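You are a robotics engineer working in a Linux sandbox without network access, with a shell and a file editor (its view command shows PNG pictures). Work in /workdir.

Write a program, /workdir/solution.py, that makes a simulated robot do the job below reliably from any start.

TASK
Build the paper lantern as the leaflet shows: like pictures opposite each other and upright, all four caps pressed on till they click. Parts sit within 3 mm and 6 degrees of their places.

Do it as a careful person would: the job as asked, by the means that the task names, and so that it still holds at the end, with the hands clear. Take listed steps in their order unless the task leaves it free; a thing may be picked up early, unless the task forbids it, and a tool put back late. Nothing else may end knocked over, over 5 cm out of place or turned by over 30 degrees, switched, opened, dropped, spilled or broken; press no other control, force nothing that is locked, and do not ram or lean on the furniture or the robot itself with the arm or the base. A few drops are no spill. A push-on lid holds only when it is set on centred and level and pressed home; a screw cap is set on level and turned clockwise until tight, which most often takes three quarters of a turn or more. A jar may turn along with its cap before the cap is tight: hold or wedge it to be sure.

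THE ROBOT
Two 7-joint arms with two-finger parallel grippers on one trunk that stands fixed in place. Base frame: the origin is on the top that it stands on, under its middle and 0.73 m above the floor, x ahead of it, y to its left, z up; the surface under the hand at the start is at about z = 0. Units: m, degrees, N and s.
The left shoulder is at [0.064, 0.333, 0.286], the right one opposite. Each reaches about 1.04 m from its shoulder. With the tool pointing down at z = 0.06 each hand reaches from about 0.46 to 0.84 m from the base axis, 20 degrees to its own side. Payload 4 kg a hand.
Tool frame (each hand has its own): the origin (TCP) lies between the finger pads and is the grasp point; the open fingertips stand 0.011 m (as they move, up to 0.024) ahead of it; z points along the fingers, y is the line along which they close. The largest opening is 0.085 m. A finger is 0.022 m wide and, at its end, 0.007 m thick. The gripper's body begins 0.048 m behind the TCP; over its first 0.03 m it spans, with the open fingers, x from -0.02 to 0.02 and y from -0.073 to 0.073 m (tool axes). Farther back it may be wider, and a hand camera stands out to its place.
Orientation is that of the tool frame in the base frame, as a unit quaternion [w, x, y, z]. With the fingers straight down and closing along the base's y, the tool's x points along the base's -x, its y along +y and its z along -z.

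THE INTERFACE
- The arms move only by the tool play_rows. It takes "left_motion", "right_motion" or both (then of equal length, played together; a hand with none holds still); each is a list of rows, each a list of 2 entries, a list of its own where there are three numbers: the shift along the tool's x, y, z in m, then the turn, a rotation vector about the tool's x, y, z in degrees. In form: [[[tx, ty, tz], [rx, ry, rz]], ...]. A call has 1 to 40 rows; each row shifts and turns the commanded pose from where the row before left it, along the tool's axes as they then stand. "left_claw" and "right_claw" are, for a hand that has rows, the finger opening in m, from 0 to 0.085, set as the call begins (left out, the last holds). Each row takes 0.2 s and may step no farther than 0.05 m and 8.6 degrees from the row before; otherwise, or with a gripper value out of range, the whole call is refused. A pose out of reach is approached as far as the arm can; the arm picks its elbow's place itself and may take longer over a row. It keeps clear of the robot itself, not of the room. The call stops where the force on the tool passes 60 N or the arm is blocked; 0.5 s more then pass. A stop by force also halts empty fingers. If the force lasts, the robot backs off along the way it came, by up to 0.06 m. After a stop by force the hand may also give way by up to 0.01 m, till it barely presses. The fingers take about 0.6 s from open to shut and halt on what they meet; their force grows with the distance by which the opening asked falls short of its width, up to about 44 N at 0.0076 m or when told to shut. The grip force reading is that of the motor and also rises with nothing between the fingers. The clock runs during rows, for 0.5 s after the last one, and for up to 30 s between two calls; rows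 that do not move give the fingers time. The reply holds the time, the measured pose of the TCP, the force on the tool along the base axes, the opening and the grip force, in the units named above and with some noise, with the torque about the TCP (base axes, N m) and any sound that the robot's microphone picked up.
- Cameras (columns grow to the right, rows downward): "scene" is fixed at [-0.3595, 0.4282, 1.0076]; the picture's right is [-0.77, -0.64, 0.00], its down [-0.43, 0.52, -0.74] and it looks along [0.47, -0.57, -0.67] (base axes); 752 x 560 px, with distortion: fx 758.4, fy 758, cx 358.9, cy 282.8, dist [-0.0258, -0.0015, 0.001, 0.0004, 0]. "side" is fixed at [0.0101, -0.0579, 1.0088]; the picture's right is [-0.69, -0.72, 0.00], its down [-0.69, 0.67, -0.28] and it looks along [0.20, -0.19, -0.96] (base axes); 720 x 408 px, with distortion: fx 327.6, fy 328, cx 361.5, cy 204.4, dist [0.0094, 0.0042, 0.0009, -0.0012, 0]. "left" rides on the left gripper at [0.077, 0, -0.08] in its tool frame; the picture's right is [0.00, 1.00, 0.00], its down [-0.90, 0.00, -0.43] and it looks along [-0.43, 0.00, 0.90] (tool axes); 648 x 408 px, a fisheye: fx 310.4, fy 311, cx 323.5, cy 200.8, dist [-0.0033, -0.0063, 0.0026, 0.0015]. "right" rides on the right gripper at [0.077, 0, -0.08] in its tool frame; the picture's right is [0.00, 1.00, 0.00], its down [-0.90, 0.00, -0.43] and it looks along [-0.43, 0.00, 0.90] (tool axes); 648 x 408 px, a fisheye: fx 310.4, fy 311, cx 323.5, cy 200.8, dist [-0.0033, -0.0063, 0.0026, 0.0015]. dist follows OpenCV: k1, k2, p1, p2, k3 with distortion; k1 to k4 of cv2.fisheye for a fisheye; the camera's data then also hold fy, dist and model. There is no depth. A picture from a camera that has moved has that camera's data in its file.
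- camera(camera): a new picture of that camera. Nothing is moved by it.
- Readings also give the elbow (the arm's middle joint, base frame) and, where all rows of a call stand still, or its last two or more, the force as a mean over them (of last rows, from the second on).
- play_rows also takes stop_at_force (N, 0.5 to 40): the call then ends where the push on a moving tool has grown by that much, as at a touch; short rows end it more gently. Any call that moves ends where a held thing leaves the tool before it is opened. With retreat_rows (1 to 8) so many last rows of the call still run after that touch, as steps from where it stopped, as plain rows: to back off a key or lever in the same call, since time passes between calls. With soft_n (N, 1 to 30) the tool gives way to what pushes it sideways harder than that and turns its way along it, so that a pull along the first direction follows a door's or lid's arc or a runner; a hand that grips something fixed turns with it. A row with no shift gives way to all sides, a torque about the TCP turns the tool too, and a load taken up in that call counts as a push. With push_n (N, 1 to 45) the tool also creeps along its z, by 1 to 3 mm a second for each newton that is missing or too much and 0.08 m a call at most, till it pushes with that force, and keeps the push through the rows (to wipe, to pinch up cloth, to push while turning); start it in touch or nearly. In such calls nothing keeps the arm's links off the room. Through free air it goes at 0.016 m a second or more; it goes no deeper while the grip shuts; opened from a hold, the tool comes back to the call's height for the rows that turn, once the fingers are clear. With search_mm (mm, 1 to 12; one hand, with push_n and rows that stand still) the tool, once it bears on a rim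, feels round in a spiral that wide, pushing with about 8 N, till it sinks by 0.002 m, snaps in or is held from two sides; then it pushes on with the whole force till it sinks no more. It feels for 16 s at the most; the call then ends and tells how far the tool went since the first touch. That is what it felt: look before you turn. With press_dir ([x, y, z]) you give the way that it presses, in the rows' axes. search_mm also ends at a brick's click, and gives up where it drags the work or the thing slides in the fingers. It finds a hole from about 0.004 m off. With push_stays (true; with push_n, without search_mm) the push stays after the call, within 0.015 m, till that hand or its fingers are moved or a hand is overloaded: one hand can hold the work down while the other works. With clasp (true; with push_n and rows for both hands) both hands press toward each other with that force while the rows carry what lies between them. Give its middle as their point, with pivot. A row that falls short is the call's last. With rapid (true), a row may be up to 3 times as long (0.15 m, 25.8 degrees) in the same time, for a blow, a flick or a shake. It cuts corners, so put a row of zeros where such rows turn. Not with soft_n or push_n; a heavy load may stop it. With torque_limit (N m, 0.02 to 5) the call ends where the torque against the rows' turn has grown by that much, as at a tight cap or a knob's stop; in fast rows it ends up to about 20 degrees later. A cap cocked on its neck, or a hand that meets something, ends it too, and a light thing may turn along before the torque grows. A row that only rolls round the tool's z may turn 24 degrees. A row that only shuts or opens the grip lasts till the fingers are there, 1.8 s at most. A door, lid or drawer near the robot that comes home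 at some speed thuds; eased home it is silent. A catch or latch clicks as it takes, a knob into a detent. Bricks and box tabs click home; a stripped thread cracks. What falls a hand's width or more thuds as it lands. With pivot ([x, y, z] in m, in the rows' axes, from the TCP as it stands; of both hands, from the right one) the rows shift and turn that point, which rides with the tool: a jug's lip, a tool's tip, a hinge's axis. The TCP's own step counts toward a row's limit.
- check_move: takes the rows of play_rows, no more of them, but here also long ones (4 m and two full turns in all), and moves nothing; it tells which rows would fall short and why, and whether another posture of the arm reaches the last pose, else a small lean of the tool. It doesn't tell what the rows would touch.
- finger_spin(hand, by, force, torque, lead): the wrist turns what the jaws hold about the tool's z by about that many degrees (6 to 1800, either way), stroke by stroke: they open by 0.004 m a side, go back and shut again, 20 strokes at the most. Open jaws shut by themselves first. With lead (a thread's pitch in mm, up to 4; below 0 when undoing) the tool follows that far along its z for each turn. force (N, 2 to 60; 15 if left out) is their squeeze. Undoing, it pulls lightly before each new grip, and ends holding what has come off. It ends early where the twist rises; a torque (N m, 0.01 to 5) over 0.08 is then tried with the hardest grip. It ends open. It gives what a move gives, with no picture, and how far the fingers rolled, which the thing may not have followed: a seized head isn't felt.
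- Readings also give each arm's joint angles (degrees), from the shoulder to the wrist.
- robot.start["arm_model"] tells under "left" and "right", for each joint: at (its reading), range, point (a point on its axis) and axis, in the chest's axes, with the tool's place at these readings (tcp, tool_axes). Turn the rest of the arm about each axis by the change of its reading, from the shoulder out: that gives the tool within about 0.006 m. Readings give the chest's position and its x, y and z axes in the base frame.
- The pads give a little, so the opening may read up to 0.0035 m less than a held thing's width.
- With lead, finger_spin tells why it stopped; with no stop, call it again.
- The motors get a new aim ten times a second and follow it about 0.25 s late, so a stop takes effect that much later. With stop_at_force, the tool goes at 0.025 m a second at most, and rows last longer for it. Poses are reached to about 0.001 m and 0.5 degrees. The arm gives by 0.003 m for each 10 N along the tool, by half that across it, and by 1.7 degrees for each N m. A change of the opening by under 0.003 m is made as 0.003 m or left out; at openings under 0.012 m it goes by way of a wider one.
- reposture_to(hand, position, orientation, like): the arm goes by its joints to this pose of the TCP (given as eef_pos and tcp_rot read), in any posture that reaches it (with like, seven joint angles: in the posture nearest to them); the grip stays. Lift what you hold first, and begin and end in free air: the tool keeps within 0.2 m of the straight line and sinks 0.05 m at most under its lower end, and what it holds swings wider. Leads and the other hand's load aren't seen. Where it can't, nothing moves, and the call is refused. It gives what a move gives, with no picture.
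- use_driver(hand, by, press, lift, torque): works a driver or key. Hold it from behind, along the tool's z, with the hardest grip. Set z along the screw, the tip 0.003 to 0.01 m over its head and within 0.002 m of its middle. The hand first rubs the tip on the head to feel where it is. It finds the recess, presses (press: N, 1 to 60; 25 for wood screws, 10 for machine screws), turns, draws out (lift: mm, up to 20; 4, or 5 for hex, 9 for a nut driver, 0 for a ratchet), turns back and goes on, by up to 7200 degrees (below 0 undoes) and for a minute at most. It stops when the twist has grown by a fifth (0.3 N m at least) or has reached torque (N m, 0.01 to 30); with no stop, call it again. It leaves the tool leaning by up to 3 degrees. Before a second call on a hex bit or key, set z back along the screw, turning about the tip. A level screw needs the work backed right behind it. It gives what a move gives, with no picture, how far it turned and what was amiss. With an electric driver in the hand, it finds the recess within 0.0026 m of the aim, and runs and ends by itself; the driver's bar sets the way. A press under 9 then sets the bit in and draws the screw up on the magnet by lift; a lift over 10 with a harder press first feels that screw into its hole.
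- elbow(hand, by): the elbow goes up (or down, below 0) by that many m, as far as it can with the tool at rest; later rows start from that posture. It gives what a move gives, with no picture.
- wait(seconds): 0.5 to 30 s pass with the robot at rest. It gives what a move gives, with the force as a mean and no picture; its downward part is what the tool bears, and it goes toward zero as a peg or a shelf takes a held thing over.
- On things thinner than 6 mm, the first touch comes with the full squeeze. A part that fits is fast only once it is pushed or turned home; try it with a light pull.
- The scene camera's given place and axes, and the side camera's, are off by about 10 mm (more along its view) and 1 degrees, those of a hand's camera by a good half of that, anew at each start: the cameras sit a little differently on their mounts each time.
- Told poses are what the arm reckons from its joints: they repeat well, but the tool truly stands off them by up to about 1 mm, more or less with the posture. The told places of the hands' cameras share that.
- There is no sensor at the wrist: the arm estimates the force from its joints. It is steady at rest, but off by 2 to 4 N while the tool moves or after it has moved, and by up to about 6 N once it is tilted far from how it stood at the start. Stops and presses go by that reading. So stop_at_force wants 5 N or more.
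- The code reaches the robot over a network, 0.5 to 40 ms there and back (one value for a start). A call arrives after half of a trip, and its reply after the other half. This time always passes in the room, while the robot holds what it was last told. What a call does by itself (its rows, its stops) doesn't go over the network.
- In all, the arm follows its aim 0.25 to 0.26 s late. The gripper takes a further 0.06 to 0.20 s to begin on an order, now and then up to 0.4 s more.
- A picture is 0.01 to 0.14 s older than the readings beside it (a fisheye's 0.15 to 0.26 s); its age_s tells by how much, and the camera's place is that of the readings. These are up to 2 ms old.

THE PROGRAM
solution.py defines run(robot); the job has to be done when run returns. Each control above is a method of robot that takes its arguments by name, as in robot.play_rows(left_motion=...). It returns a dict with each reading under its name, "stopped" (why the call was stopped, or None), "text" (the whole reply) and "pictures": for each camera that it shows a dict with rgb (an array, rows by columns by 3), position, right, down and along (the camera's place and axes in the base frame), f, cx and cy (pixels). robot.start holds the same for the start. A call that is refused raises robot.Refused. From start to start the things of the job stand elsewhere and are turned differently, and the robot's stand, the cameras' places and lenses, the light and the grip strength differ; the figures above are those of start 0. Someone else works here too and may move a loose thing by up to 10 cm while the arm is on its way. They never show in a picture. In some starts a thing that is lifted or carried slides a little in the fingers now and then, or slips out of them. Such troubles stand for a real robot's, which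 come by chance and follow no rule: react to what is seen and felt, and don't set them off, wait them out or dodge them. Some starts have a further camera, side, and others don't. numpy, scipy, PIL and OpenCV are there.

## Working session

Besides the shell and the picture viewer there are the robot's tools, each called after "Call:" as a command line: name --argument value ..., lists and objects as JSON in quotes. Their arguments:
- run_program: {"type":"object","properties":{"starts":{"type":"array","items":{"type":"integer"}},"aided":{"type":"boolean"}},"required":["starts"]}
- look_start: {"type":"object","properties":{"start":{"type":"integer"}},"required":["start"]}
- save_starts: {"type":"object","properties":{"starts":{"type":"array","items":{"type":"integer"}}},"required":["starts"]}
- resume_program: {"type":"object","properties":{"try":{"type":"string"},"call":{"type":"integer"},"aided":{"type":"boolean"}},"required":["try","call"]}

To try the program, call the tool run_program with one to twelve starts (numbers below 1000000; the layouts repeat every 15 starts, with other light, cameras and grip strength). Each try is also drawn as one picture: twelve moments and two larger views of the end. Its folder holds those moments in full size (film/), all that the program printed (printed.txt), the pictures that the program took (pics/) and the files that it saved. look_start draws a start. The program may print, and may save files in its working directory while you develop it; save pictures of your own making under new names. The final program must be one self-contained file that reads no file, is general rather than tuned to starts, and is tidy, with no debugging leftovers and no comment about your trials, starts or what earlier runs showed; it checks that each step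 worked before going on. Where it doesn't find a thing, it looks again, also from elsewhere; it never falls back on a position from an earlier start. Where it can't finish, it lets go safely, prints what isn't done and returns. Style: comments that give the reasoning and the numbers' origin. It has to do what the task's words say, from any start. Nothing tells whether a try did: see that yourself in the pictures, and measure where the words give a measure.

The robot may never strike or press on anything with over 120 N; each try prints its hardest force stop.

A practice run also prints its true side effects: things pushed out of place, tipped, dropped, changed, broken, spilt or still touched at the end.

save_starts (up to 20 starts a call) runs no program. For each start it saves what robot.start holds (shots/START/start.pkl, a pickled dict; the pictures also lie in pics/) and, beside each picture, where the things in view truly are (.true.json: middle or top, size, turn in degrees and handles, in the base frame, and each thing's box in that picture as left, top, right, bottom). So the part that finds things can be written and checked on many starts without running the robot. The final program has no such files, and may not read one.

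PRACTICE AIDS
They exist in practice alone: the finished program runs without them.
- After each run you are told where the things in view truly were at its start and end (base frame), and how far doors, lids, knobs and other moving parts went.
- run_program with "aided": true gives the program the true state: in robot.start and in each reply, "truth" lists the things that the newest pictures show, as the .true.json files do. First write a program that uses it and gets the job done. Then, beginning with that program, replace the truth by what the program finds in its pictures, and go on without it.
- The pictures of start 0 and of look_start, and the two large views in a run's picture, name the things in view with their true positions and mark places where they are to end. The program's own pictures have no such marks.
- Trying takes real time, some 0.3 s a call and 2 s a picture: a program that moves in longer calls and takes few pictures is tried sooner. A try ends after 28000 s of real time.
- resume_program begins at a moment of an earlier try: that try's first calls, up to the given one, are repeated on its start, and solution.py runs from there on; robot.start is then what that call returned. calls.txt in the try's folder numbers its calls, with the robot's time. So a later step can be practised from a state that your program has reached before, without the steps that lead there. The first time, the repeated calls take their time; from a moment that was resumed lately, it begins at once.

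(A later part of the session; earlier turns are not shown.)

View /tmp/a.png

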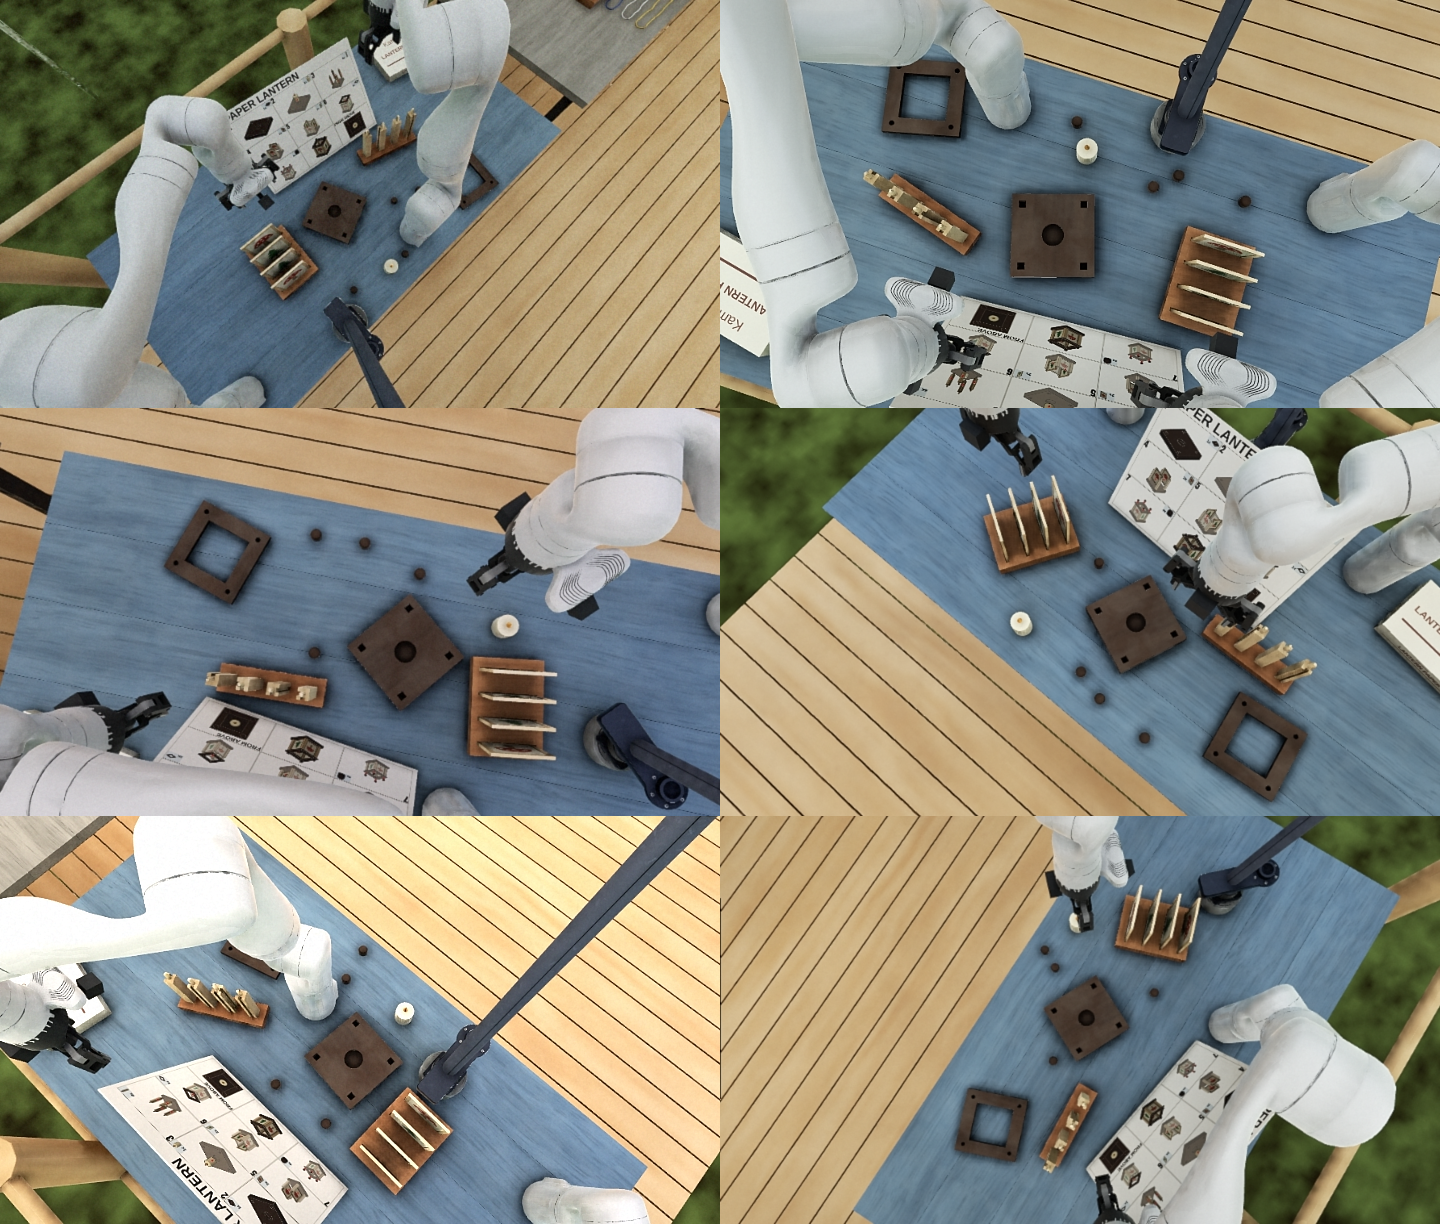

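```bash
cd /workdir; cat > solution.py <<'EOF'
import numpy as np, time, os, pickle
from scipy.spatial.transform import Rotation as Rot
def Rq(q): return Rot.from_quat([q[1],q[2],q[3],q[0]]).as_matrix()
def down(yaw,tilt=0):
    return Rot.from_euler('z',yaw,degrees=True).as_matrix()@np.diag([-1.,1,-1])@Rot.from_euler('y',tilt,degrees=True).as_matrix()
def rows_to(p0,R0,p1,R1):
    rv=Rot.from_matrix(R0.T@R1).as_rotvec()
    n=int(max(1,np.ceil(np.linalg.norm(p1-p0)/0.045),np.ceil(np.degrees(np.linalg.norm(rv))/8)))
    out=[];R=R0
    for i in range(n):
        out.append([(R.T@(p1-p0)/n).tolist(),np.degrees(rv/n).tolist()]);R=R@Rot.from_rotvec(rv/n).as_matrix()
    return out
def run(robot):
    print(os.getcwd(),os.listdir('.'),[a for a in dir(robot) if not a.startswith('_')])
    s=robot.start
    print(s.keys()); print(s.get('truth'))
    def go(h,p,R,**k):
        nonlocal s
        rows=rows_to(np.array(s[h+'_eef_pos']),Rq(s[h+'_tcp_rot']),np.array(p),R)
        t=time.time()
        c=robot.check_move(**{h+'_motion':rows})
        print('CHECK',time.time()-t,{a:b for a,b in c.items() if a!='pictures'})
        t=time.time()
        s=robot.play_rows(**{h+'_motion':rows},**k)
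        print('MOVE',time.time()-t,s['text'],type(s['pictures']),list(s['pictures']),list(s.keys()))
    go('left',[0.36,0.21,0.26],down(0))
    t=time.time();c=robot.camera(camera='left');print('CAM',time.time()-t,c['text'],list(c.keys()),list(c['pictures']))
    go('left',[0.45,0.21,0.22],down(180-1,0))
    c=robot.camera(camera='left')
EOF
```

```text
(no output)
```

Call:
run_program --starts '[9]' --aided true

```text
start 9: the program ran to its end; ended at 7 s after 6 calls; force stops 0; side effects: none; picture: runs/003_start9/film.png
truly, at the start (base frame, m): lantern base middle [0.512, -0.057, 0.013], turned -75.0 degrees; battery candle middle [0.661, -0.127, 0.036], turned -7.0 degrees; grooved post middle [0.309, 0.137, 0.095], turned 73.0 degrees; grooved post middle [0.324, 0.185, 0.095], turned 163.0 degrees; grooved post middle [0.338, 0.233, 0.095], turned 73.0 degrees; grooved post middle [0.353, 0.281, 0.095], turned -17.0 degrees; toadstool panel middle [0.438, -0.26, 0.071], turned 93.0 degrees; fir panel middle [0.394, -0.263, 0.071], turned 93.0 degrees; toadstool panel middle [0.304, -0.268, 0.071], turned 93.0 degrees; fir panel middle [0.349, -0.265, 0.071], turned 93.0 degrees; crown frame middle [0.487, 0.253, 0.006], turned 8.0 degrees; post cap middle [0.615, 0.299, 0.011], turned 11.0 degrees; post cap middle [0.547, 0.127, 0.011], turned 114.0 degrees; post cap middle [0.6, 0.102, 0.011], turned -14.0 degrees; post cap middle [0.493, 0.08, 0.011], turned 6.0 degrees; panel rack middle [0.373, -0.264, 0.014], turned 93.0 degrees
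truly, at the end (base frame, m): lantern base middle [0.512, -0.057, 0.013], turned -75.0 degrees; battery candle middle [0.661, -0.127, 0.036], turned -7.0 degrees; grooved post middle [0.309, 0.137, 0.095], turned 73.0 degrees; grooved post middle [0.324, 0.185, 0.095], turned 163.0 degrees; grooved post middle [0.338, 0.233, 0.095], turned 73.0 degrees; grooved post middle [0.353, 0.281, 0.095], turned -17.0 degrees; toadstool panel middle [0.438, -0.26, 0.071], turned 93.0 degrees; fir panel middle [0.394, -0.263, 0.071], turned 93.0 degrees; toadstool panel middle [0.304, -0.268, 0.071], turned 93.0 degrees; fir panel middle [0.349, -0.265, 0.071], turned 93.0 degrees; crown frame middle [0.487, 0.253, 0.006], turned 8.0 degrees; post cap middle [0.615, 0.299, 0.011], turned 11.0 degrees; post cap middle [0.547, 0.127, 0.011], turned 114.0 degrees; post cap middle [0.6, 0.102, 0.011], turned -14.0 degrees; post cap middle [0.493, 0.08, 0.011], turned 6.0 degrees; post rack middle [0.331, 0.209, 0.012], turned 73.0 degrees
.136]}, {'name': 'fir panel', 'centre': [0.394, -0.263, 0.071], 'size': [0.104, 0.005, 0.13], 'yaw': 93.0, 'tilt': 2, 'foot_top_z': [0.006, 0.136]}, {'name': 'toadstool panel', 'centre': [0.304, -0.268, 0.071], 'size': [0.104, 0.005, 0.13], 'yaw': 93.0, 'tilt': 2, 'foot_top_z': [0.006, 0.136]}, {'name': 'fir panel', 'centre': [0.349, -0.265, 0.071], 'size': [0.104, 0.005, 0.13], 'yaw': 93.0, 'tilt': 2, 'foot_top_z': [0.006, 0.136]}, {'name': 'crown frame', 'centre': [0.487, 0.253, 0.006], 'size': [0.152, 0.152, 0.012], 'yaw': 8.0, 'tilt': 0, 'foot_top_z': [0.0, 0.012]}, {'name': 'post cap', 'centre': [0.615, 0.299, 0.011], 'size': [0.022, 0.022, 0.022], 'yaw': 11.0, 'tilt': 0, 'foot_top_z': [0.0, 0.022]}, {'name': 'post cap', 'centre': [0.547, 0.127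, 0.011], 'size': [0.022, 0.022, 0.022], 'yaw': 114.0, 'tilt': 0, 'foot_top_z': [0.0, 0.022]}, {'name': 'post cap', 'centre': [0.6, 0.102, 0.011], 'size': [0.022, 0.022, 0.022], 'yaw': -14.0, 'tilt': 0, 'foot_top_z': [0.0, 0.022]}, {'name': 'post cap', 'centre': [0.493, 0.08, 0.011], 'size': [0.022, 0.022, 0.022], 'yaw': 6.0, 'tilt': 0, 'foot_top_z': [0.0, 0.022]}, {'name': 'post rack', 'centre': [0.331, 0.209, 0.012], 'size': [0.2, 0.052, 0.024], 'yaw': 73.0, 'tilt': 0, 'foot_top_z': [0.0, 0.024]}]}
MOVE 1.167956829071045 time_s: 6.7
left_eef_pos: [0.4502, 0.2096, 0.2204]
left_tcp_rot: [-0.002, 1.0, -0.01, -0.004]
left_contact_force: [2.2, 1.2, -0.4]
left_torque: [-0.21, 0.26, 0.13]
left_opening: 0.0853
left_grasp_force: 0.1
left_joint angles: [21.6, 18.9, 6.1, 100.4, -2.2, 61.3, -13.6]
left_elbow: [0.1902, 0.285, 0.6841]
right_eef_pos: [0.4694, -0.2742, 0.3188]
right_tcp_rot: [0.0, 0.0, 1.0, 0.0]
right_contact_force: [-0.1, -0.1, -0.1]
right_torque: [-0.01, 0.0, -0.03]
right_opening: 0.0853
right_grasp_force: 0.1
right_joint angles: [-38.7, 34.2, -79.8, 85.9, 33.7, 87.7, 139.4]
right_elbow: [0.2339, -0.4829, 0.6372]
left joints allow a turn about the tool's z of: [260.0, -230.0]
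chest position: [0.0001, 0.0, 0.2857]
chest axes: [[1.0, 0.0, 0.0], [0.0, 1.0, 0.0], [0.0, 0.0, 1.0]] <class 'dict'> [] ['stopped', 'text', 'time_s', 'left_eef_pos', 'left_tcp_rot', 'left_contact_force', 'left_torque', 'left_opening', 'left_grasp_force', 'left_joint angles', 'left_elbow', 'right_eef_pos', 'right_tcp_rot', 'right_contact_force', 'right_torque', 'right_opening', 'right_grasp_force', 'right_joint angles', 'right_elbow', "left joints allow a turn about the tool's z of", 'chest position', 'chest axes', 'truth', 'pictures']
```

```bash
cd /workdir; ls -R runs/003_start9; cat runs/003_start9/calls.txt | cut -c1-300; cut -c1-700 runs/003_start9/printed.txt | grep -v "^left_\|^right_\|^chest"
```

```text
runs/003_start9:
calls.txt
film
film.png
pics
printed.txt
solution.py

runs/003_start9/film:
00_0s.png
01_0s.png
02_0s.png
03_7s.png
04_7s.png
05_7s.png
06_7s.png
07_7s.png
08_7s.png
09_7s.png
10_7s.png
11_7s.png

runs/003_start9/pics:
000_left.json
000_left.png
000_right.json
000_right.png
000_scene.json
000_scene.png
000_side.json
000_side.png
003_left.json
003_left.png
007_left.json
007_left.png
1 0.2 s check_move
2 1.6 s play_rows
3 1.6 s camera
4 1.6 s check_move
5 6.7 s play_rows
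6 6.8 s camera
/workdir/runs/003_start9 ['.link', 'solution.py', 'printed.txt', 'pics'] ['Refused', 'start']
dict_keys(['stopped', 'text', 'time_s', 'left_eef_pos', 'left_tcp_rot', 'left_contact_force', 'left_torque', 'left_opening', 'left_grasp_force', 'left_joint angles', 'left_elbow', 'right_eef_pos', 'right_tcp_rot', 'right_contact_force', 'right_torque', 'right_opening', 'right_grasp_force', 'right_joint angles', 'right_elbow', 'chest position', 'chest axes', 'truth', 'pictures', 'arm_model'])
[{'name': 'lantern base', 'centre': [0.512, -0.057, 0.013], 'size': [0.156, 0.156, 0.026], 'yaw': -75.0, 'tilt': 0, 'foot_top_z': [0.0, 0.026]}, {'name': 'battery candle', 'centre': [0.661, -0.127, 0.036], 'size': [0.04, 0.04, 0.072], 'yaw': -7.0, 'tilt': 0, 'foot_top_z': [0.0, 0.072]}, {'name': 'grooved post', 'centre': [0.309, 0.137, 0.095], 'size': [0.02, 0.02, 0.169], 'yaw': 73.0, 'tilt': 0, 'foot_top_z': [0.01, 0.179]}, {'name': 'grooved post', 'centre': [0.324, 0.185, 0.095], 'size': [0.02, 0.02, 0.169], 'yaw': 163.0, 'tilt': 0, 'foot_top_z': [0.01, 0.179]}, {'name': 'grooved post', 'centre': [0.338, 0.233, 0.095], 'size': [0.02, 0.02, 0.169], 'yaw': 73.0, 'tilt': 0, 'foot_top_z': [0.0
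CHECK 0.13327288627624512 {'stopped': None, 'text': 'every row is in reach', 'every row is in reach': '', 'truth': [{'name': 'lantern base', 'centre': [0.512, -0.057, 0.013], 'size': [0.156, 0.156, 0.026], 'yaw': -75.0, 'tilt': 0, 'foot_top_z': [0.0, 0.026]}, {'name': 'battery candle', 'centre': [0.661, -0.127, 0.036], 'size': [0.04, 0.04, 0.072], 'yaw': -7.0, 'tilt': 0, 'foot_top_z': [0.0, 0.072]}, {'name': 'grooved post', 'centre': [0.309, 0.137, 0.095], 'size': [0.02, 0.02, 0.169], 'yaw': 73.0, 'tilt': 0, 'foot_top_z': [0.01, 0.179]}, {'name': 'grooved post', 'centre': [0.324, 0.185, 0.095], 'size': [0.02, 0.02, 0.169], 'yaw': 163.0, 'tilt': 0, 'foot_top_z': [0.01, 0.179]}, {'name': 'groo
MOVE 0.35103821754455566 time_s: 1.6
left joints allow a turn about the tool's z of: [20.0, -330.0]
CAM 0.813068151473999 taken ['stopped', 'text', 'taken', 'truth', 'pictures'] ['left']
CHECK 0.0779879093170166 {'stopped': None, 'text': 'every row is in reach', 'every row is in reach': '', 'truth': [{'name': 'lantern base', 'centre': [0.512, -0.057, 0.013], 'size': [0.156, 0.156, 0.026], 'yaw': -75.0, 'tilt': 0, 'foot_top_z': [0.0, 0.026]}, {'name': 'battery candle', 'centre': [0.661, -0.127, 0.036], 'size': [0.04, 0.04, 0.072], 'yaw': -7.0, 'tilt': 0, 'foot_top_z': [0.0, 0.072]}, {'name': 'grooved post', 'centre': [0.309, 0.137, 0.095], 'size': [0.02, 0.02, 0.169], 'yaw': 73.0, 'tilt': 0, 'foot_top_z': [0.01, 0.179]}, {'name': 'grooved post', 'centre': [0.324, 0.185, 0.095], 'size': [0.02, 0.02, 0.169], 'yaw': 163.0, 'tilt': 0, 'foot_top_z': [0.01, 0.179]}, {'name': 'groov
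MOVE 1.167956829071045 time_s: 6.7
left joints allow a turn about the tool's z of: [260.0, -230.0]
```

View /workdir/runs/003_start9/film.png

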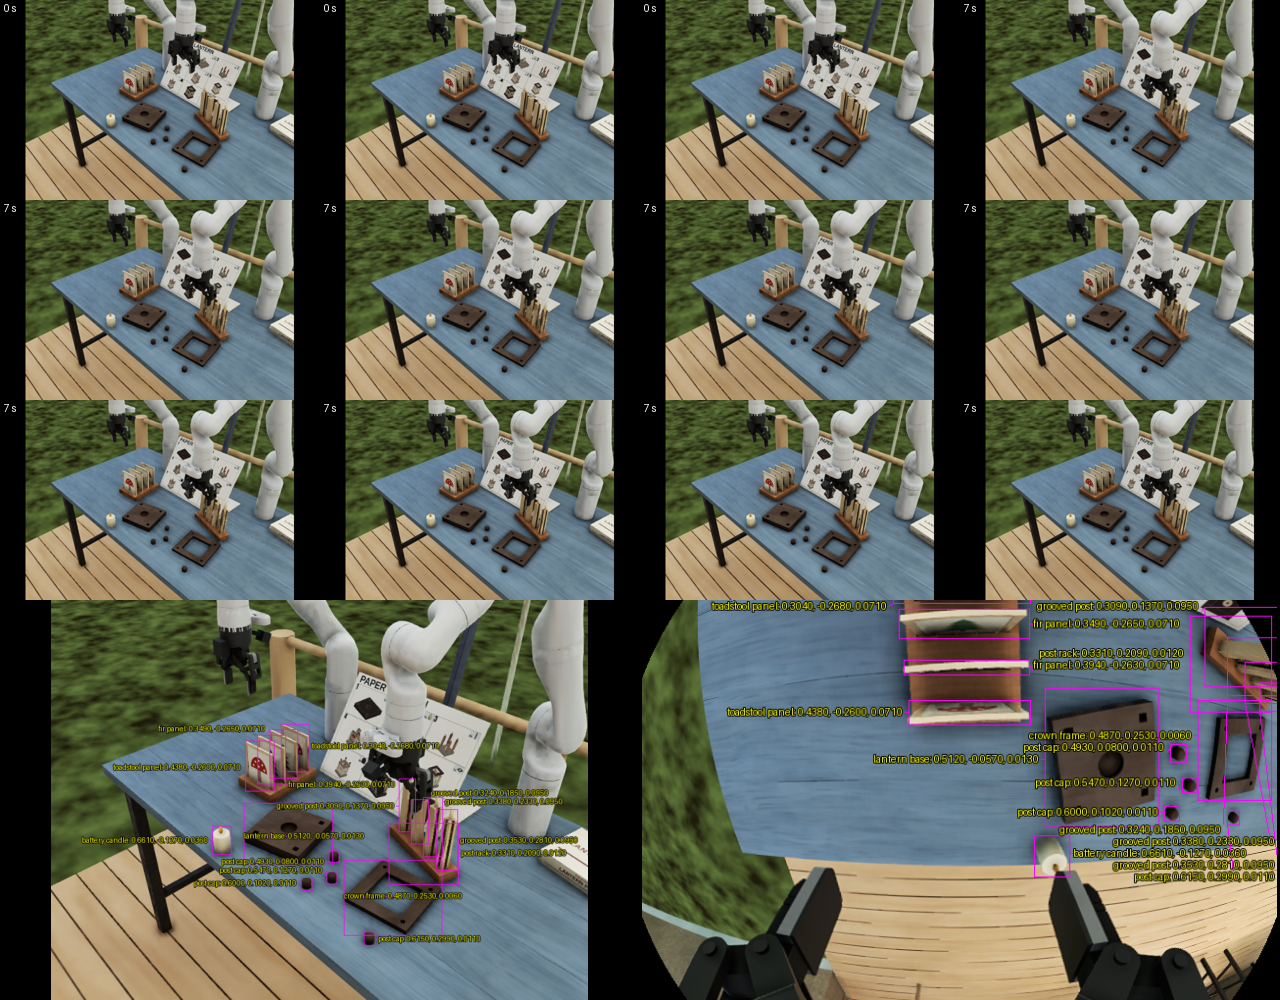

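```bash
mkdir -p /workdir/dev; cd /workdir; cat > dev/lib0.py <<'EOF'
import numpy as np, time, os, pickle, cv2
from scipy.spatial.transform import Rotation as Rot
np.set_printoptions(precision=4,suppress=True,linewidth=200)
def Rq(q): return Rot.from_quat([q[1],q[2],q[3],q[0]]).as_matrix()
def Rz(a): return Rot.from_euler('z',a,degrees=True).as_matrix()
def Ry(a): return Rot.from_euler('y',a,degrees=True).as_matrix()
def Rx(a): return Rot.from_euler('x',a,degrees=True).as_matrix()
def down(yaw,tilt=0):
    return Rz(yaw)@np.diag([-1.,1,-1])@Ry(tilt)
def rows_to(p0,R0,p1,R1,step=0.045,ang=8,nmin=1):
    rv=Rot.from_matrix(R0.T@R1).as_rotvec()
    n=int(max(nmin,np.ceil(np.linalg.norm(p1-p0)/step),np.ceil(np.degrees(np.linalg.norm(rv))/ang)))
    out=[];R=R0
    for i in range(n):
        out.append([(R.T@(p1-p0)/n).tolist(),np.degrees(rv/n).tolist()]);R=R@Rot.from_rotvec(rv/n).as_matrix()
    return out
class Bot:
    def __init__(s,robot):
        s.r=robot; s.s=robot.start; s.shots=[]; s.truth=robot.start.get('truth')
    def pose(s,h): return np.array(s.s[h+'_eef_pos']),Rq(s.s[h+'_tcp_rot'])
    def upd(s,r):
        s.s=r
        if r.get('truth'): s.truth=r['truth']
    def extra(s):
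        keep=[l for l in s.s['text'].split('\n') if not l.startswith(('left_','right_','chest','time_s','left joints','right joints'))]
        return ' | '.join(keep)
    def go(s,h,p,R=None,claw=None,step=0.045,hold=0,nmin=1,**k):
        p0,R0=s.pose(h)
        R=R0 if R is None else R
        rows=rows_to(p0,R0,np.array(p,float),R,step,nmin=nmin)+[[[0,0,0],[0,0,0]]]*hold
        if claw is not None: k[h+'_claw']=claw
        s.upd(s.r.play_rows(**{h+'_motion':rows},**k))
        p1,R1=s.pose(h)
        print('go',h,np.array(p),'err mm',np.round((p1-p)*1e3,1),'deg',np.round(np.degrees(Rot.from_matrix(R1@R.T).as_rotvec()),2),'F',s.s[h+'_contact_force'],'open',s.s[h+'_opening'],s.s[h+'_grasp_force'],s.s['stopped'] or '',s.extra())
    def still(s,h,n=3,claw=None,**k):
        if claw is not None: k[h+'_claw']=claw
        s.upd(s.r.play_rows(**{h+'_motion':[[[0,0,0],[0,0,0]]]*n},**k))
        print('still',h,s.pose(h)[0],'F',s.s[h+'_contact_force'],'T',s.s[h+'_torque'],'open',s.s[h+'_opening'],s.s[h+'_grasp_force'],s.s['stopped'] or '',s.extra())
    def shot(s,c,tag=''):
        r=s.r.camera(camera=c)
        if r.get('truth'): s.truth=r['truth']
        d=dict(r['pictures'][c]); d['tag']=tag; d['cam']=c; d['truth']=r.get('truth'); d['state']={k:v for k,v in s.s.items() if k not in('pictures','truth','text')}
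        s.shots.append(d)
        cv2.imwrite(f'shot_{len(s.shots)-1:02d}_{tag}.png',d['rgb'][:,:,::-1])
        pickle.dump(s.shots,open('shots.pkl','wb'))
        return d
    def things(s,name): return [t for t in s.truth if name in t['name']]
def cam_pose(target,az,el,dist,off=0):
    """tool pose with the camera at dist from target, looking along azimuth az, el below the horizon"""
    R=down(az,0)@Ry(-(90-el)+25.5+off)
    d=Rz(az)@np.array([np.cos(np.radians(el)),0,-np.sin(np.radians(el))])
    c=np.array(target)-d*dist
    return c-R@np.array([0.077,0,-0.08]),R
EOF
cat > solution.py <<'EOF'
import sys; sys.path.insert(0,'/workdir/dev')
from lib0 import *
def run(robot):
    b=Bot(robot)
    base=b.things('base')[0]; posts=b.things('post'); posts=[p for p in posts if 'groov' in p['name']]
    crown=b.things('crown')[0]; caps=b.things('cap'); pan=b.things('panel'); cand=b.things('candle')[0]
    h='left'
    def view(t,az,el,dist,tag,off=0):
        p,R=cam_pose(t,az,el,dist,off)
        p0,_=b.pose(h)
        b.go(h,[p0[0],p0[1],max(p0[2],0.27)])
        b.go(h,[p[0],p[1],max(p[2],0.27)],R)
        b.go(h,p,R,hold=2)
        b.shot(h,tag)
    c=np.array(base['centre']); c[2]=0.026
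    view(c,0,72,0.2,'base')
    view(c,-60,72,0.2,'base')
    c=np.array(crown['centre']); c[2]=0.012
    view(c,0,72,0.2,'crown')
    c=np.array(posts[1]['centre']); c[2]=0.179
    view(c,-10,90,0.13,'post',-20)
    view(c,-80,90,0.13,'post',-20)
    view(c,-170,90,0.13,'post',-20)
    c[2]=0.12
    view(c,-170,40,0.19,'postside',-10)
    c[2]=0.06
    view(c,-170,45,0.22,'postside',-10)
    c=np.array(caps[0]['centre'])
    view(c,-60,55,0.13,'cap',0)
EOF
grep -A17 "start 13 " /tmp/all.txt | cut -c1-100
```

```text
== start 13 ['scene', 'right', 'left', 'side'] [0.4441, 0.1185, 0.2978] [0.4477, -0.309, 0.2533] [-0
    battery candle [0.648, -0.116, 0.036] [0.04, 0.04, 0.072] -33.0 0 
    crown frame [0.546, 0.299, 0.006] [0.152, 0.152, 0.012] -64.0 0 
    fir panel [0.482, -0.242, 0.071] [0.104, 0.005, 0.13] 95.0 2 
    fir panel [0.527, -0.238, 0.071] [0.104, 0.005, 0.13] 95.0 2 
    grooved post [0.352, 0.154, 0.095] [0.02, 0.02, 0.169] 88.0 0 
    grooved post [0.354, 0.204, 0.095] [0.02, 0.02, 0.169] 178.0 0 
    grooved post [0.355, 0.254, 0.095] [0.02, 0.02, 0.169] 88.0 0 
    grooved post [0.357, 0.304, 0.095] [0.02, 0.02, 0.169] -2.0 0 
    lantern base [0.419, -0.026, 0.013] [0.156, 0.156, 0.026] -153.0 0 
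    panel rack [0.507, -0.239, 0.014] [0.132, 0.18, 0.028] 95.0 0 
    post cap [0.416, 0.284, 0.011] [0.022, 0.022, 0.022] -79.0 0 
    post cap [0.561, 0.015, 0.011] [0.022, 0.022, 0.022] 172.0 0 
    post cap [0.609, 0.03, 0.011] [0.022, 0.022, 0.022] -119.0 0 
    post cap [0.629, 0.076, 0.011] [0.022, 0.022, 0.022] -90.0 0 
    toadstool panel [0.438, -0.246, 0.071] [0.104, 0.005, 0.13] 95.0 2 
    toadstool panel [0.572, -0.233, 0.071] [0.104, 0.005, 0.13] 95.0 2 
== start 14 ['scene', 'right', 'left', 'side'] [0.3572, 0.1166, 0.3567] [0.4309, -0.1615, 0.2505] [0
```

```bash
cd /workdir; sed -i "s/c=np.array(caps\[0\]\['centre'\])/c=np.array(max(caps,key=lambda t:t['centre'][0])['centre'])/" solution.py
```

```text
(no output)
```

Call:
run_program --starts '[13]' --aided true

```text
start 13: the program ran to its end; ended at 38 s after 36 calls; force stops 0; side effects: none; picture: runs/004_start13/film.png
truly, at the start (base frame, m): lantern base middle [0.419, -0.026, 0.013], turned -153.0 degrees; battery candle middle [0.648, -0.116, 0.036], turned -33.0 degrees; grooved post middle [0.352, 0.154, 0.095], turned 88.0 degrees; grooved post middle [0.354, 0.204, 0.095], turned 178.0 degrees; grooved post middle [0.355, 0.254, 0.095], turned 88.0 degrees; grooved post middle [0.357, 0.304, 0.095], turned -2.0 degrees; toadstool panel middle [0.572, -0.233, 0.071], turned 95.0 degrees; fir panel middle [0.527, -0.238, 0.071], turned 95.0 degrees; toadstool panel middle [0.438, -0.246, 0.071], turned 95.0 degrees; fir panel middle [0.482, -0.242, 0.071], turned 95.0 degrees; crown frame middle [0.546, 0.299, 0.006], turned -64.0 degrees; post cap middle [0.629, 0.076, 0.011], turned -90.0 degrees; post cap middle [0.561, 0.015, 0.011], turned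 172.0 degrees; post cap middle [0.609, 0.03, 0.011], turned -119.0 degrees; post cap middle [0.416, 0.284, 0.011], turned -79.0 degrees; panel rack middle [0.507, -0.239, 0.014], turned 95.0 degrees
truly, at the end (base frame, m): lantern base middle [0.419, -0.026, 0.013], turned -153.0 degrees; battery candle middle [0.648, -0.116, 0.036], turned -33.0 degrees; grooved post middle [0.352, 0.154, 0.095], turned 88.0 degrees; grooved post middle [0.354, 0.204, 0.095], turned 178.0 degrees; grooved post middle [0.355, 0.254, 0.095], turned 88.0 degrees; grooved post middle [0.357, 0.304, 0.095], turned -2.0 degrees; toadstool panel middle [0.572, -0.233, 0.071], turned 95.0 degrees; fir panel middle [0.527, -0.238, 0.071], turned 95.0 degrees; toadstool panel middle [0.438, -0.246, 0.071], turned 95.0 degrees; fir panel middle [0.482, -0.242, 0.071], turned 95.0 degrees; crown frame middle [0.546, 0.299, 0.006], turned -64.0 degrees; post cap middle [0.629, 0.076, 0.011], turned -90.0 degrees; post cap middle [0.561, 0.015, 0.011], turned 172.0 degrees; post cap middle [0.609, 0.03, 0.011], turned -119.0 degrees; post cap middle [0.416, 0.284, 0.011], turned -79.0 degrees; post rack middle [0.354, 0.229, 0.012], turned 88.0 degrees
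ft [0.2861 0.192  0.27  ] err mm [ 54.7 -39.1  -0.5] deg [-0.05 -0.18 63.14] F [0.6, 0.1, 0.0] open 0.0853 0.0  left hand out of reach, approached as far as the arm can: row 4 (row 4: joint 6, 7 at its end (1 is at the shoulder); short by 0.002 m and 3.0 degrees)
go left [0.2861 0.192  0.222 ] err mm [ 52.1 -38.5  45.7] deg [-0.26 -0.17 62.14] F [0.2, 0.8, -0.8] open 0.0853 0.1  left hand out of reach, approached as far as the arm can: row 1 (row 1: joint 6, 7 at its end (1 is at the shoulder); short by 0.008 m and 7.0 degrees)
go left [0.3382 0.1535 0.27  ] err mm [-0.4 -0.6 -0.1] deg [0. 0. 0.] F [0.7, 1.1, -2.1] open 0.0853 0.1  
go left [0.3902 0.2104 0.27  ] err mm [-52.4 -57.4  -0.2] deg [ 27.33 -31.8   59.6 ] F [0.8, 1.0, -2.1] open 0.0853 0.0  left hand out of reach, approached as far as the arm can: row 1 (row 1: joint 6, 7 at its end (1 is at the shoulder); short by 0.008 m and 7.0 degrees)
go left [0.3902 0.2104 0.2198] err mm [-53.5 -57.3  49.7] deg [ 27.33 -31.8   59.6 ] F [0.5, 0.2, -1.8] open 0.0853 0.0  left hand out of reach, approached as far as the arm can: row 1 (row 1: joint 6, 7 at its end (1 is at the shoulder); short by 0.009 m and 7.0 degrees)
go left [0.3367 0.1531 0.27  ] err mm [ 0.   0.  -0.5] deg [0. 0. 0.] F [0.8, 0.2, -1.7] open 0.0853 0.1  
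go left [0.4024 0.2125 0.27  ] err mm [-65.6 -59.4  -0.4] deg [ 23.38 -27.59  59.82] F [0.3, 0.1, -1.3] open 0.0853 0.1  left hand out of reach, approached as far as the arm can: row 1 (row 1: joint 6, 7 at its end (1 is at the shoulder); short by 0.01 m and 8.0 degrees)
go left [0.4024 0.2125 0.1839] err mm [-66.4 -58.8  84.9] deg [ 23.48 -27.46  59.78] F [1.1, -0.5, -0.7] open 0.0853 0.0  left hand out of reach, approached as far as the arm can: row 1 (row 1: joint 6, 7 at its end (1 is at the shoulder); short by 0.013 m and 7.0 degrees)
go left [0.336  0.1537 0.27  ] err mm [ 0.   0.  -1.3] deg [0. 0. 0.] F [1.1, -0.6, -0.7] open 0.0853 0.0  
go left [0.6363 0.0634 0.27  ] err mm [-291.4   86.6   -1.4] deg [ 14.19   1.12 -46.49] F [1.0, 0.7, -1.2] open 0.0853 0.1  left hand out of reach, approached as far as the arm can: row 1 (row 1: joint 6, 7 at its end (1 is at the shoulder); short by 0.035 m and 5.0 degrees)
go left [0.6363 0.0634 0.0513] err mm [-121.5   36.7   91.6] deg [  5.92   0.44 -18.72] F [0.2, 1.0, -0.8] open 0.0853 0.2  left hand out of reach, approached as far as the arm can: row 6 (row 6: joint 6, 7 at its end (1 is at the shoulder); short by 0.032 m and 4.0 degrees)
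```

```bash
cd /workdir; cat > dev/layouts.py <<'EOF'
import json,glob,pickle,numpy as np
def layout(s):
    seen={}
    for ss in (s,s+15,s+30,s+45):
        for f in glob.glob(f'/workdir/shots/{ss}/pics/*.true.json'):
            for t in json.load(open(f))['things']:
                if not any(k[0]==t['name'] and np.linalg.norm(np.array(k[1])-t['centre'])<0.01 for k in seen):
                    seen[(t['name'],tuple(t['centre']))]=t
    return list(seen.values())
if __name__=='__main__':
    for s in range(15):
        L=layout(s); out=f'{s:2d} '
        for n in ['base','candle','grooved','d panel','crown','cap']:
            out+=n.split()[-1]+':'
            for t in [t for t in L if n in t['name']]:
                c=np.array(t['centre'][:2])
                out+=' %2.0f/%2.0f/%2.0f'%(100*np.linalg.norm(c-[0.06,0.33]),100*np.linalg.norm(c-[0.06,-0.33]),100*np.linalg.norm(c))
            out+=' | '
        print(out)
EOF
python3 dev/layouts.py; cd runs/004_start13; head -12 printed.txt | cut -c1-150; python3 -c "
import cv2,numpy as np,glob
f=sorted(glob.glob('shot_*.png'))[:4]
a=[cv2.imread(x) for x in f]
cv2.imwrite('/tmp/a.png',np.vstack([np.hstack(a[:2]),np.hstack(a[2:])]))"
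```

```text
 0 base: 56/26/33 | candle: 52/14/20 | grooved: 78/29/52 82/29/55 86/30/59 90/32/62 | panel: | crown: 91/25/58 | cap: 40/26/ 9 59/ 8/26 69/11/39 77/13/46 | 
 1 base: 54/27/32 | candle: 48/18/18 | grooved: 71/27/46 75/26/49 79/26/52 83/27/55 | panel: | crown: 82/16/50 | cap: 35/33/13 17/50/19 30/36/10 52/14/20 | 
 2 base: 31/63/42 | candle: 36/44/29 | grooved: 34/81/57 38/86/62 42/91/67 47/95/72 | panel: | crown: 66/99/83 | cap: 53/71/59 45/60/47 39/80/58 58/81/68 | 
 3 base: 51/53/47 | candle: 75/58/64 | grooved: 35/58/40 33/62/43 32/67/45 31/71/48 | panel: | crown: 45/82/62 | cap: 60/77/66 65/64/62 58/40/43 64/69/64 | 
 4 base: 50/17/20 | candle: 50/21/16 | grooved: 75/14/44 79/19/49 84/23/54 89/28/59 | panel: | crown: 86/20/53 | cap: 65/ 9/32 62/21/37 49/28/27 68/17/35 | 
 5 base: 36/66/47 | candle: 46/45/37 | grooved: 40/85/62 45/90/67 49/95/72 53/100/77 | panel: | crown: 64/100/82 | cap: 20/56/31 46/58/46 45/79/60 50/55/47 | 
 6 base: 48/45/38 | candle: 55/59/52 | grooved: 30/60/38 29/65/42 30/70/47 32/74/51 | panel: | crown: 49/68/55 | cap: 64/73/66 62/58/56 67/70/66 72/56/61 | 
 7 base: 33/38/20 | candle: 10/57/26 | grooved: 49/31/29 52/27/30 57/23/32 61/19/35 | panel: | crown: 50/16/18 | cap: 45/38/32 28/58/36 25/54/31 64/31/43 | 
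 8 base: 52/18/24 | candle: 46/21/13 | grooved: 82/29/55 87/31/59 91/34/63 96/37/68 | panel: | crown: 96/31/64 | cap: 29/37/11 73/11/42 69/16/41 59/11/25 | 
 9 base: 60/53/52 | candle: 76/63/67 | grooved: 32/53/34 30/58/37 29/63/41 30/68/45 | panel: | crown: 43/72/55 | cap: 56/84/68 53/67/56 59/69/61 50/60/50 | 
10 base: 46/28/24 | candle: 43/23/13 | grooved: 71/29/48 76/29/51 80/30/54 84/31/58 | panel: | crown: 86/23/56 | cap: 49/18/17 58/10/25 68/ 8/35 67/20/40 | 
11 base: 70/34/49 | candle: 79/54/65 | grooved: 53/27/31 49/27/27 44/28/22 40/29/17 | panel: | crown: 36/44/29 | cap: 78/27/52 78/60/67 54/46/43 66/52/55 | 
12 base: 71/31/48 | candle: 82/23/53 | grooved: 83/45/63 88/49/68 92/54/73 97/58/78 | panel: | crown: 105/53/80 | cap: 57/11/24 60/20/34 75/15/45 91/31/62 | 
13 base: 51/47/42 | candle: 74/63/66 | grooved: 34/57/38 32/61/41 30/65/44 30/70/47 | panel: | crown: 49/79/62 | cap: 62/70/63 59/61/56 63/66/61 36/71/50 | 
14 base: 55/54/49 | candle: 76/62/67 | grooved: 41/63/47 38/66/48 36/70/50 34/74/51 | panel: | crown: 52/78/63 | cap: 81/58/68 63/67/62 60/70/62 37/53/37 | 
go left [0.4441 0.1185 0.2978] err mm [ 0.1 -0.2  0. ] deg [ 0.   -0.   -0.11] F [0.4, 0.0, 0.1] open 0.0853 0.0  
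go left [ 0.4231 -0.026   0.27  ] err mm [-0.2  0.3  0.8] deg [ 0.13 -0.39  0.22] F [0.2, 0.0, 0.2] open 0.0853 0.1  
go left [ 0.4231 -0.026   0.1268] err mm [-0.6 -1.2 -0.9] deg [-0.22  0.3   0.13] F [0.7, 0.8, 0.1] open 0.0853 0.0  
go left [ 0.4225 -0.0272  0.27  ] err mm [0.  0.3 0.7] deg [-0.11 -0.11  0.01] F [0.6, -0.3, -0.6] open 0.0853 0.1  
go left [ 0.421  -0.0295  0.27  ] err mm [-0.  -1.  -0.7] deg [ 0.1   0.13 -0.27] F [0.5, 0.4, -0.6] open 0.0853 0.1  
go left [ 0.421  -0.0295  0.1268] err mm [-0.3  0.9  0.3] deg [ 0.2   0.07 -0.18] F [0.2, 0.3, -0.8] open 0.0853 0.1  
go left [ 0.4207 -0.0286  0.27  ] err mm [-0.5  0.1  0.4] deg [-0.16 -0.04  0.  ] F [0.6, 0.4, -0.7] open 0.0853 0.1  
go left [0.5501 0.299  0.27  ] err mm [-0.3 -0.4 -0.3] deg [0.02 0.07 0.34] F [0.7, 0.3, -0.5] open 0.0853 0.1  
go left [0.5501 0.299  0.1128] err mm [0.4 0.8 0.6] deg [-0.14 -0.16 -0.34] F [0.0, -0.3, -0.2] open 0.0853 0.1  
go left [0.5505 0.2998 0.27  ] err mm [-0.2 -0.1  0.1] deg [-0.   -0.11  0.  ] F [0.8, 0.0, -0.5] open 0.0853 0.1  
go left [0.4219 0.192  0.27  ] err mm [ 0.2 -0.7 -0.6] deg [ 0.43 -0.01 -0.13] F [0.4, 0.5, -0.6] open 0.0853 0.0  
go left [0.4219 0.192  0.222 ] err mm [0.7 0.1 0.2] deg [-0.11  0.38 -0.1 ] F [0.6, -0.3, -0.8] open 0.0853 0.0  
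```

View /tmp/a.png

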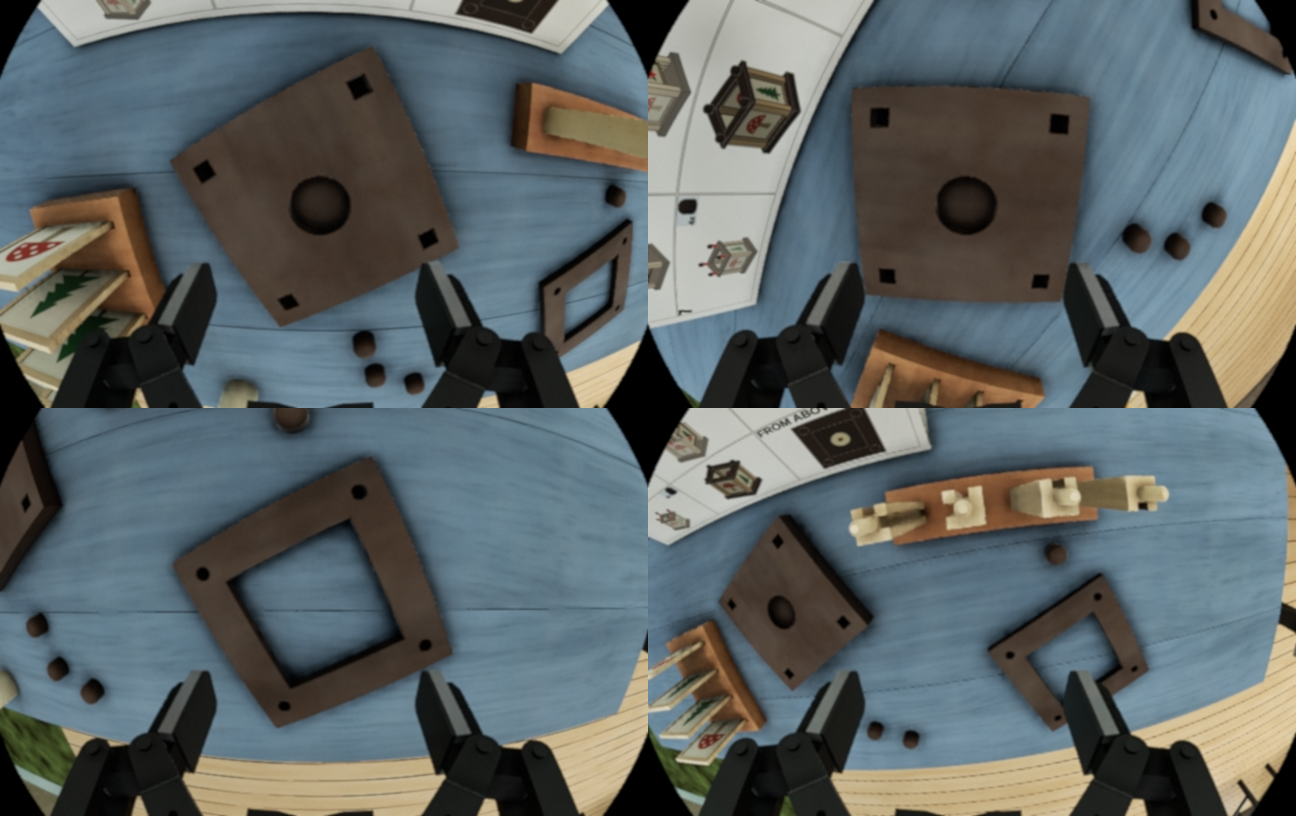

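```bash
cd /workdir; cat > /tmp/k.py <<'EOF'
import sys; sys.path.insert(0,'/workdir/dev')
from lib0 import *
for s in (0,13,16):
  d=pickle.load(open(f'shots/{s}/start.pkl','rb'))
  for h in ('left','right'):
    m=d['arm_model'][h]
    P=np.array(m['point'])+d['chest position'];A=np.array(m['axis']);A/=np.linalg.norm(A,axis=1)[:,None];t=np.array(m['tcp'])+d['chest position'];T=np.array(m['tool_axes']).T
    for i in range(7):
        R=Rot.from_rotvec(-np.radians(m['at'][i])*A[i]).as_matrix()
        P[i+1:]=(P[i+1:]-P[i])@R.T+P[i];A[i+1:]=A[i+1:]@R.T;t=R@(t-P[i])+P[i];T=R@T
    print(s,h);print(np.hstack([P,A]),t,T.ravel())
EOF
python3 /tmp/k.py | head -36; python3 -c "
import pickle
for s in pickle.load(open('/workdir/runs/004_start13/shots.pkl','rb'))[:5]: print(s['state']['left_eef_pos'],s['state']['left_joint angles'],s['state']['left_elbow'])"
```

```text
0 left
[[ 0.06    0.33    0.1574  0.      0.     -1.    ]
 [ 0.0601  0.3354  0.2857  0.0001  1.      0.    ]
 [ 0.0601  0.3417  0.4961  0.0001  0.0001  1.    ]
 [ 0.06    0.3354  0.7065  0.0001  1.     -0.    ]
 [ 0.0601  0.329   0.9149  0.0001  0.      1.    ]
 [ 0.06    0.3288  1.0209  0.0002  1.     -0.    ]
 [ 0.06    0.3287  1.1884  0.0002  0.      1.    ]] [0.0601 0.3287 1.3304] [-1.     -0.0002  0.0002  0.0002 -1.      0.      0.0002  0.0001  1.    ]
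0 right
[[ 0.06   -0.33    0.1574  0.      0.      1.    ]
 [ 0.06   -0.3354  0.2857  0.      1.      0.    ]
 [ 0.06   -0.3417  0.4962 -0.0001  0.     -1.    ]
 [ 0.06   -0.3354  0.7065  0.0001  1.     -0.    ]
 [ 0.06   -0.3289  0.9149  0.0001  0.     -1.    ]
 [ 0.0601 -0.3289  1.0208  0.0002  1.      0.    ]
 [ 0.0601 -0.3286  1.1882  0.0001  0.     -1.    ]] [ 0.06   -0.3287  1.3303] [-1.     -0.0001 -0.0001  0.0001 -1.     -0.     -0.0001 -0.      1.    ]
13 left
[[ 0.0599  0.3301  0.1575  0.      0.     -1.    ]
 [ 0.0599  0.3355  0.2858 -0.      1.      0.    ]
 [ 0.0599  0.3418  0.4963  0.      0.      1.    ]
 [ 0.0599  0.3354  0.7066 -0.0001  1.      0.    ]
 [ 0.0599  0.3291  0.915  -0.      0.      1.    ]
 [ 0.0599  0.3289  1.021   0.0001  1.     -0.0001]
 [ 0.0599  0.3288  1.1885  0.      0.0001  1.    ]] [0.0599 0.3288 1.3305] [-1.     -0.0001  0.      0.0001 -1.      0.0001  0.      0.0001  1.    ]
13 right
[[ 0.0599 -0.3299  0.1575  0.      0.      1.    ]
 [ 0.0598 -0.3353  0.2858  0.      1.      0.    ]
 [ 0.0598 -0.3417  0.4962  0.     -0.     -1.    ]
 [ 0.0599 -0.3353  0.7066  0.      1.     -0.0001]
 [ 0.0598 -0.3289  0.9151  0.0001 -0.0001 -1.    ]
 [ 0.0598 -0.3286  1.021   0.0001  1.     -0.0001]
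 [ 0.0598 -0.3285  1.1885  0.     -0.0002 -1.    ]] [ 0.0598 -0.3284  1.3305] [-1.     -0.0002 -0.      0.0002 -1.      0.0002 -0.      0.0002  1.    ]
16 left
[[ 0.0601  0.3299  0.1573  0.      0.     -1.    ]
 [ 0.0601  0.3352  0.2856  0.      1.      0.    ]
 [ 0.0601  0.3417  0.496   0.0001  0.      1.    ]
[0.4225, -0.0272, 0.1259] [20.8, 46.9, -37.9, 81.2, 22.7, 65.7, 119.3] [0.3468, 0.2281, 0.5761]
[0.4207, -0.0286, 0.1271] [21.3, 51.7, -48.9, 78.4, 37.8, 75.1, 166.5] [0.3681, 0.2181, 0.5499]
[0.5505, 0.2998, 0.1134] [-17.7, 47.0, -37.7, 83.8, 27.5, 66.4, 155.0] [0.3491, 0.4288, 0.575]
[0.4226, 0.1921, 0.2222] [-12.5, 27.0, -46.7, 97.8, 18.2, 69.5, 150.8] [0.2409, 0.378, 0.6628]
[0.3656, 0.1356, 0.2217] [-13.7, 51.9, -94.8, 103.8, 51.1, 90.9, 169.6] [0.3749, 0.419, 0.551]
```

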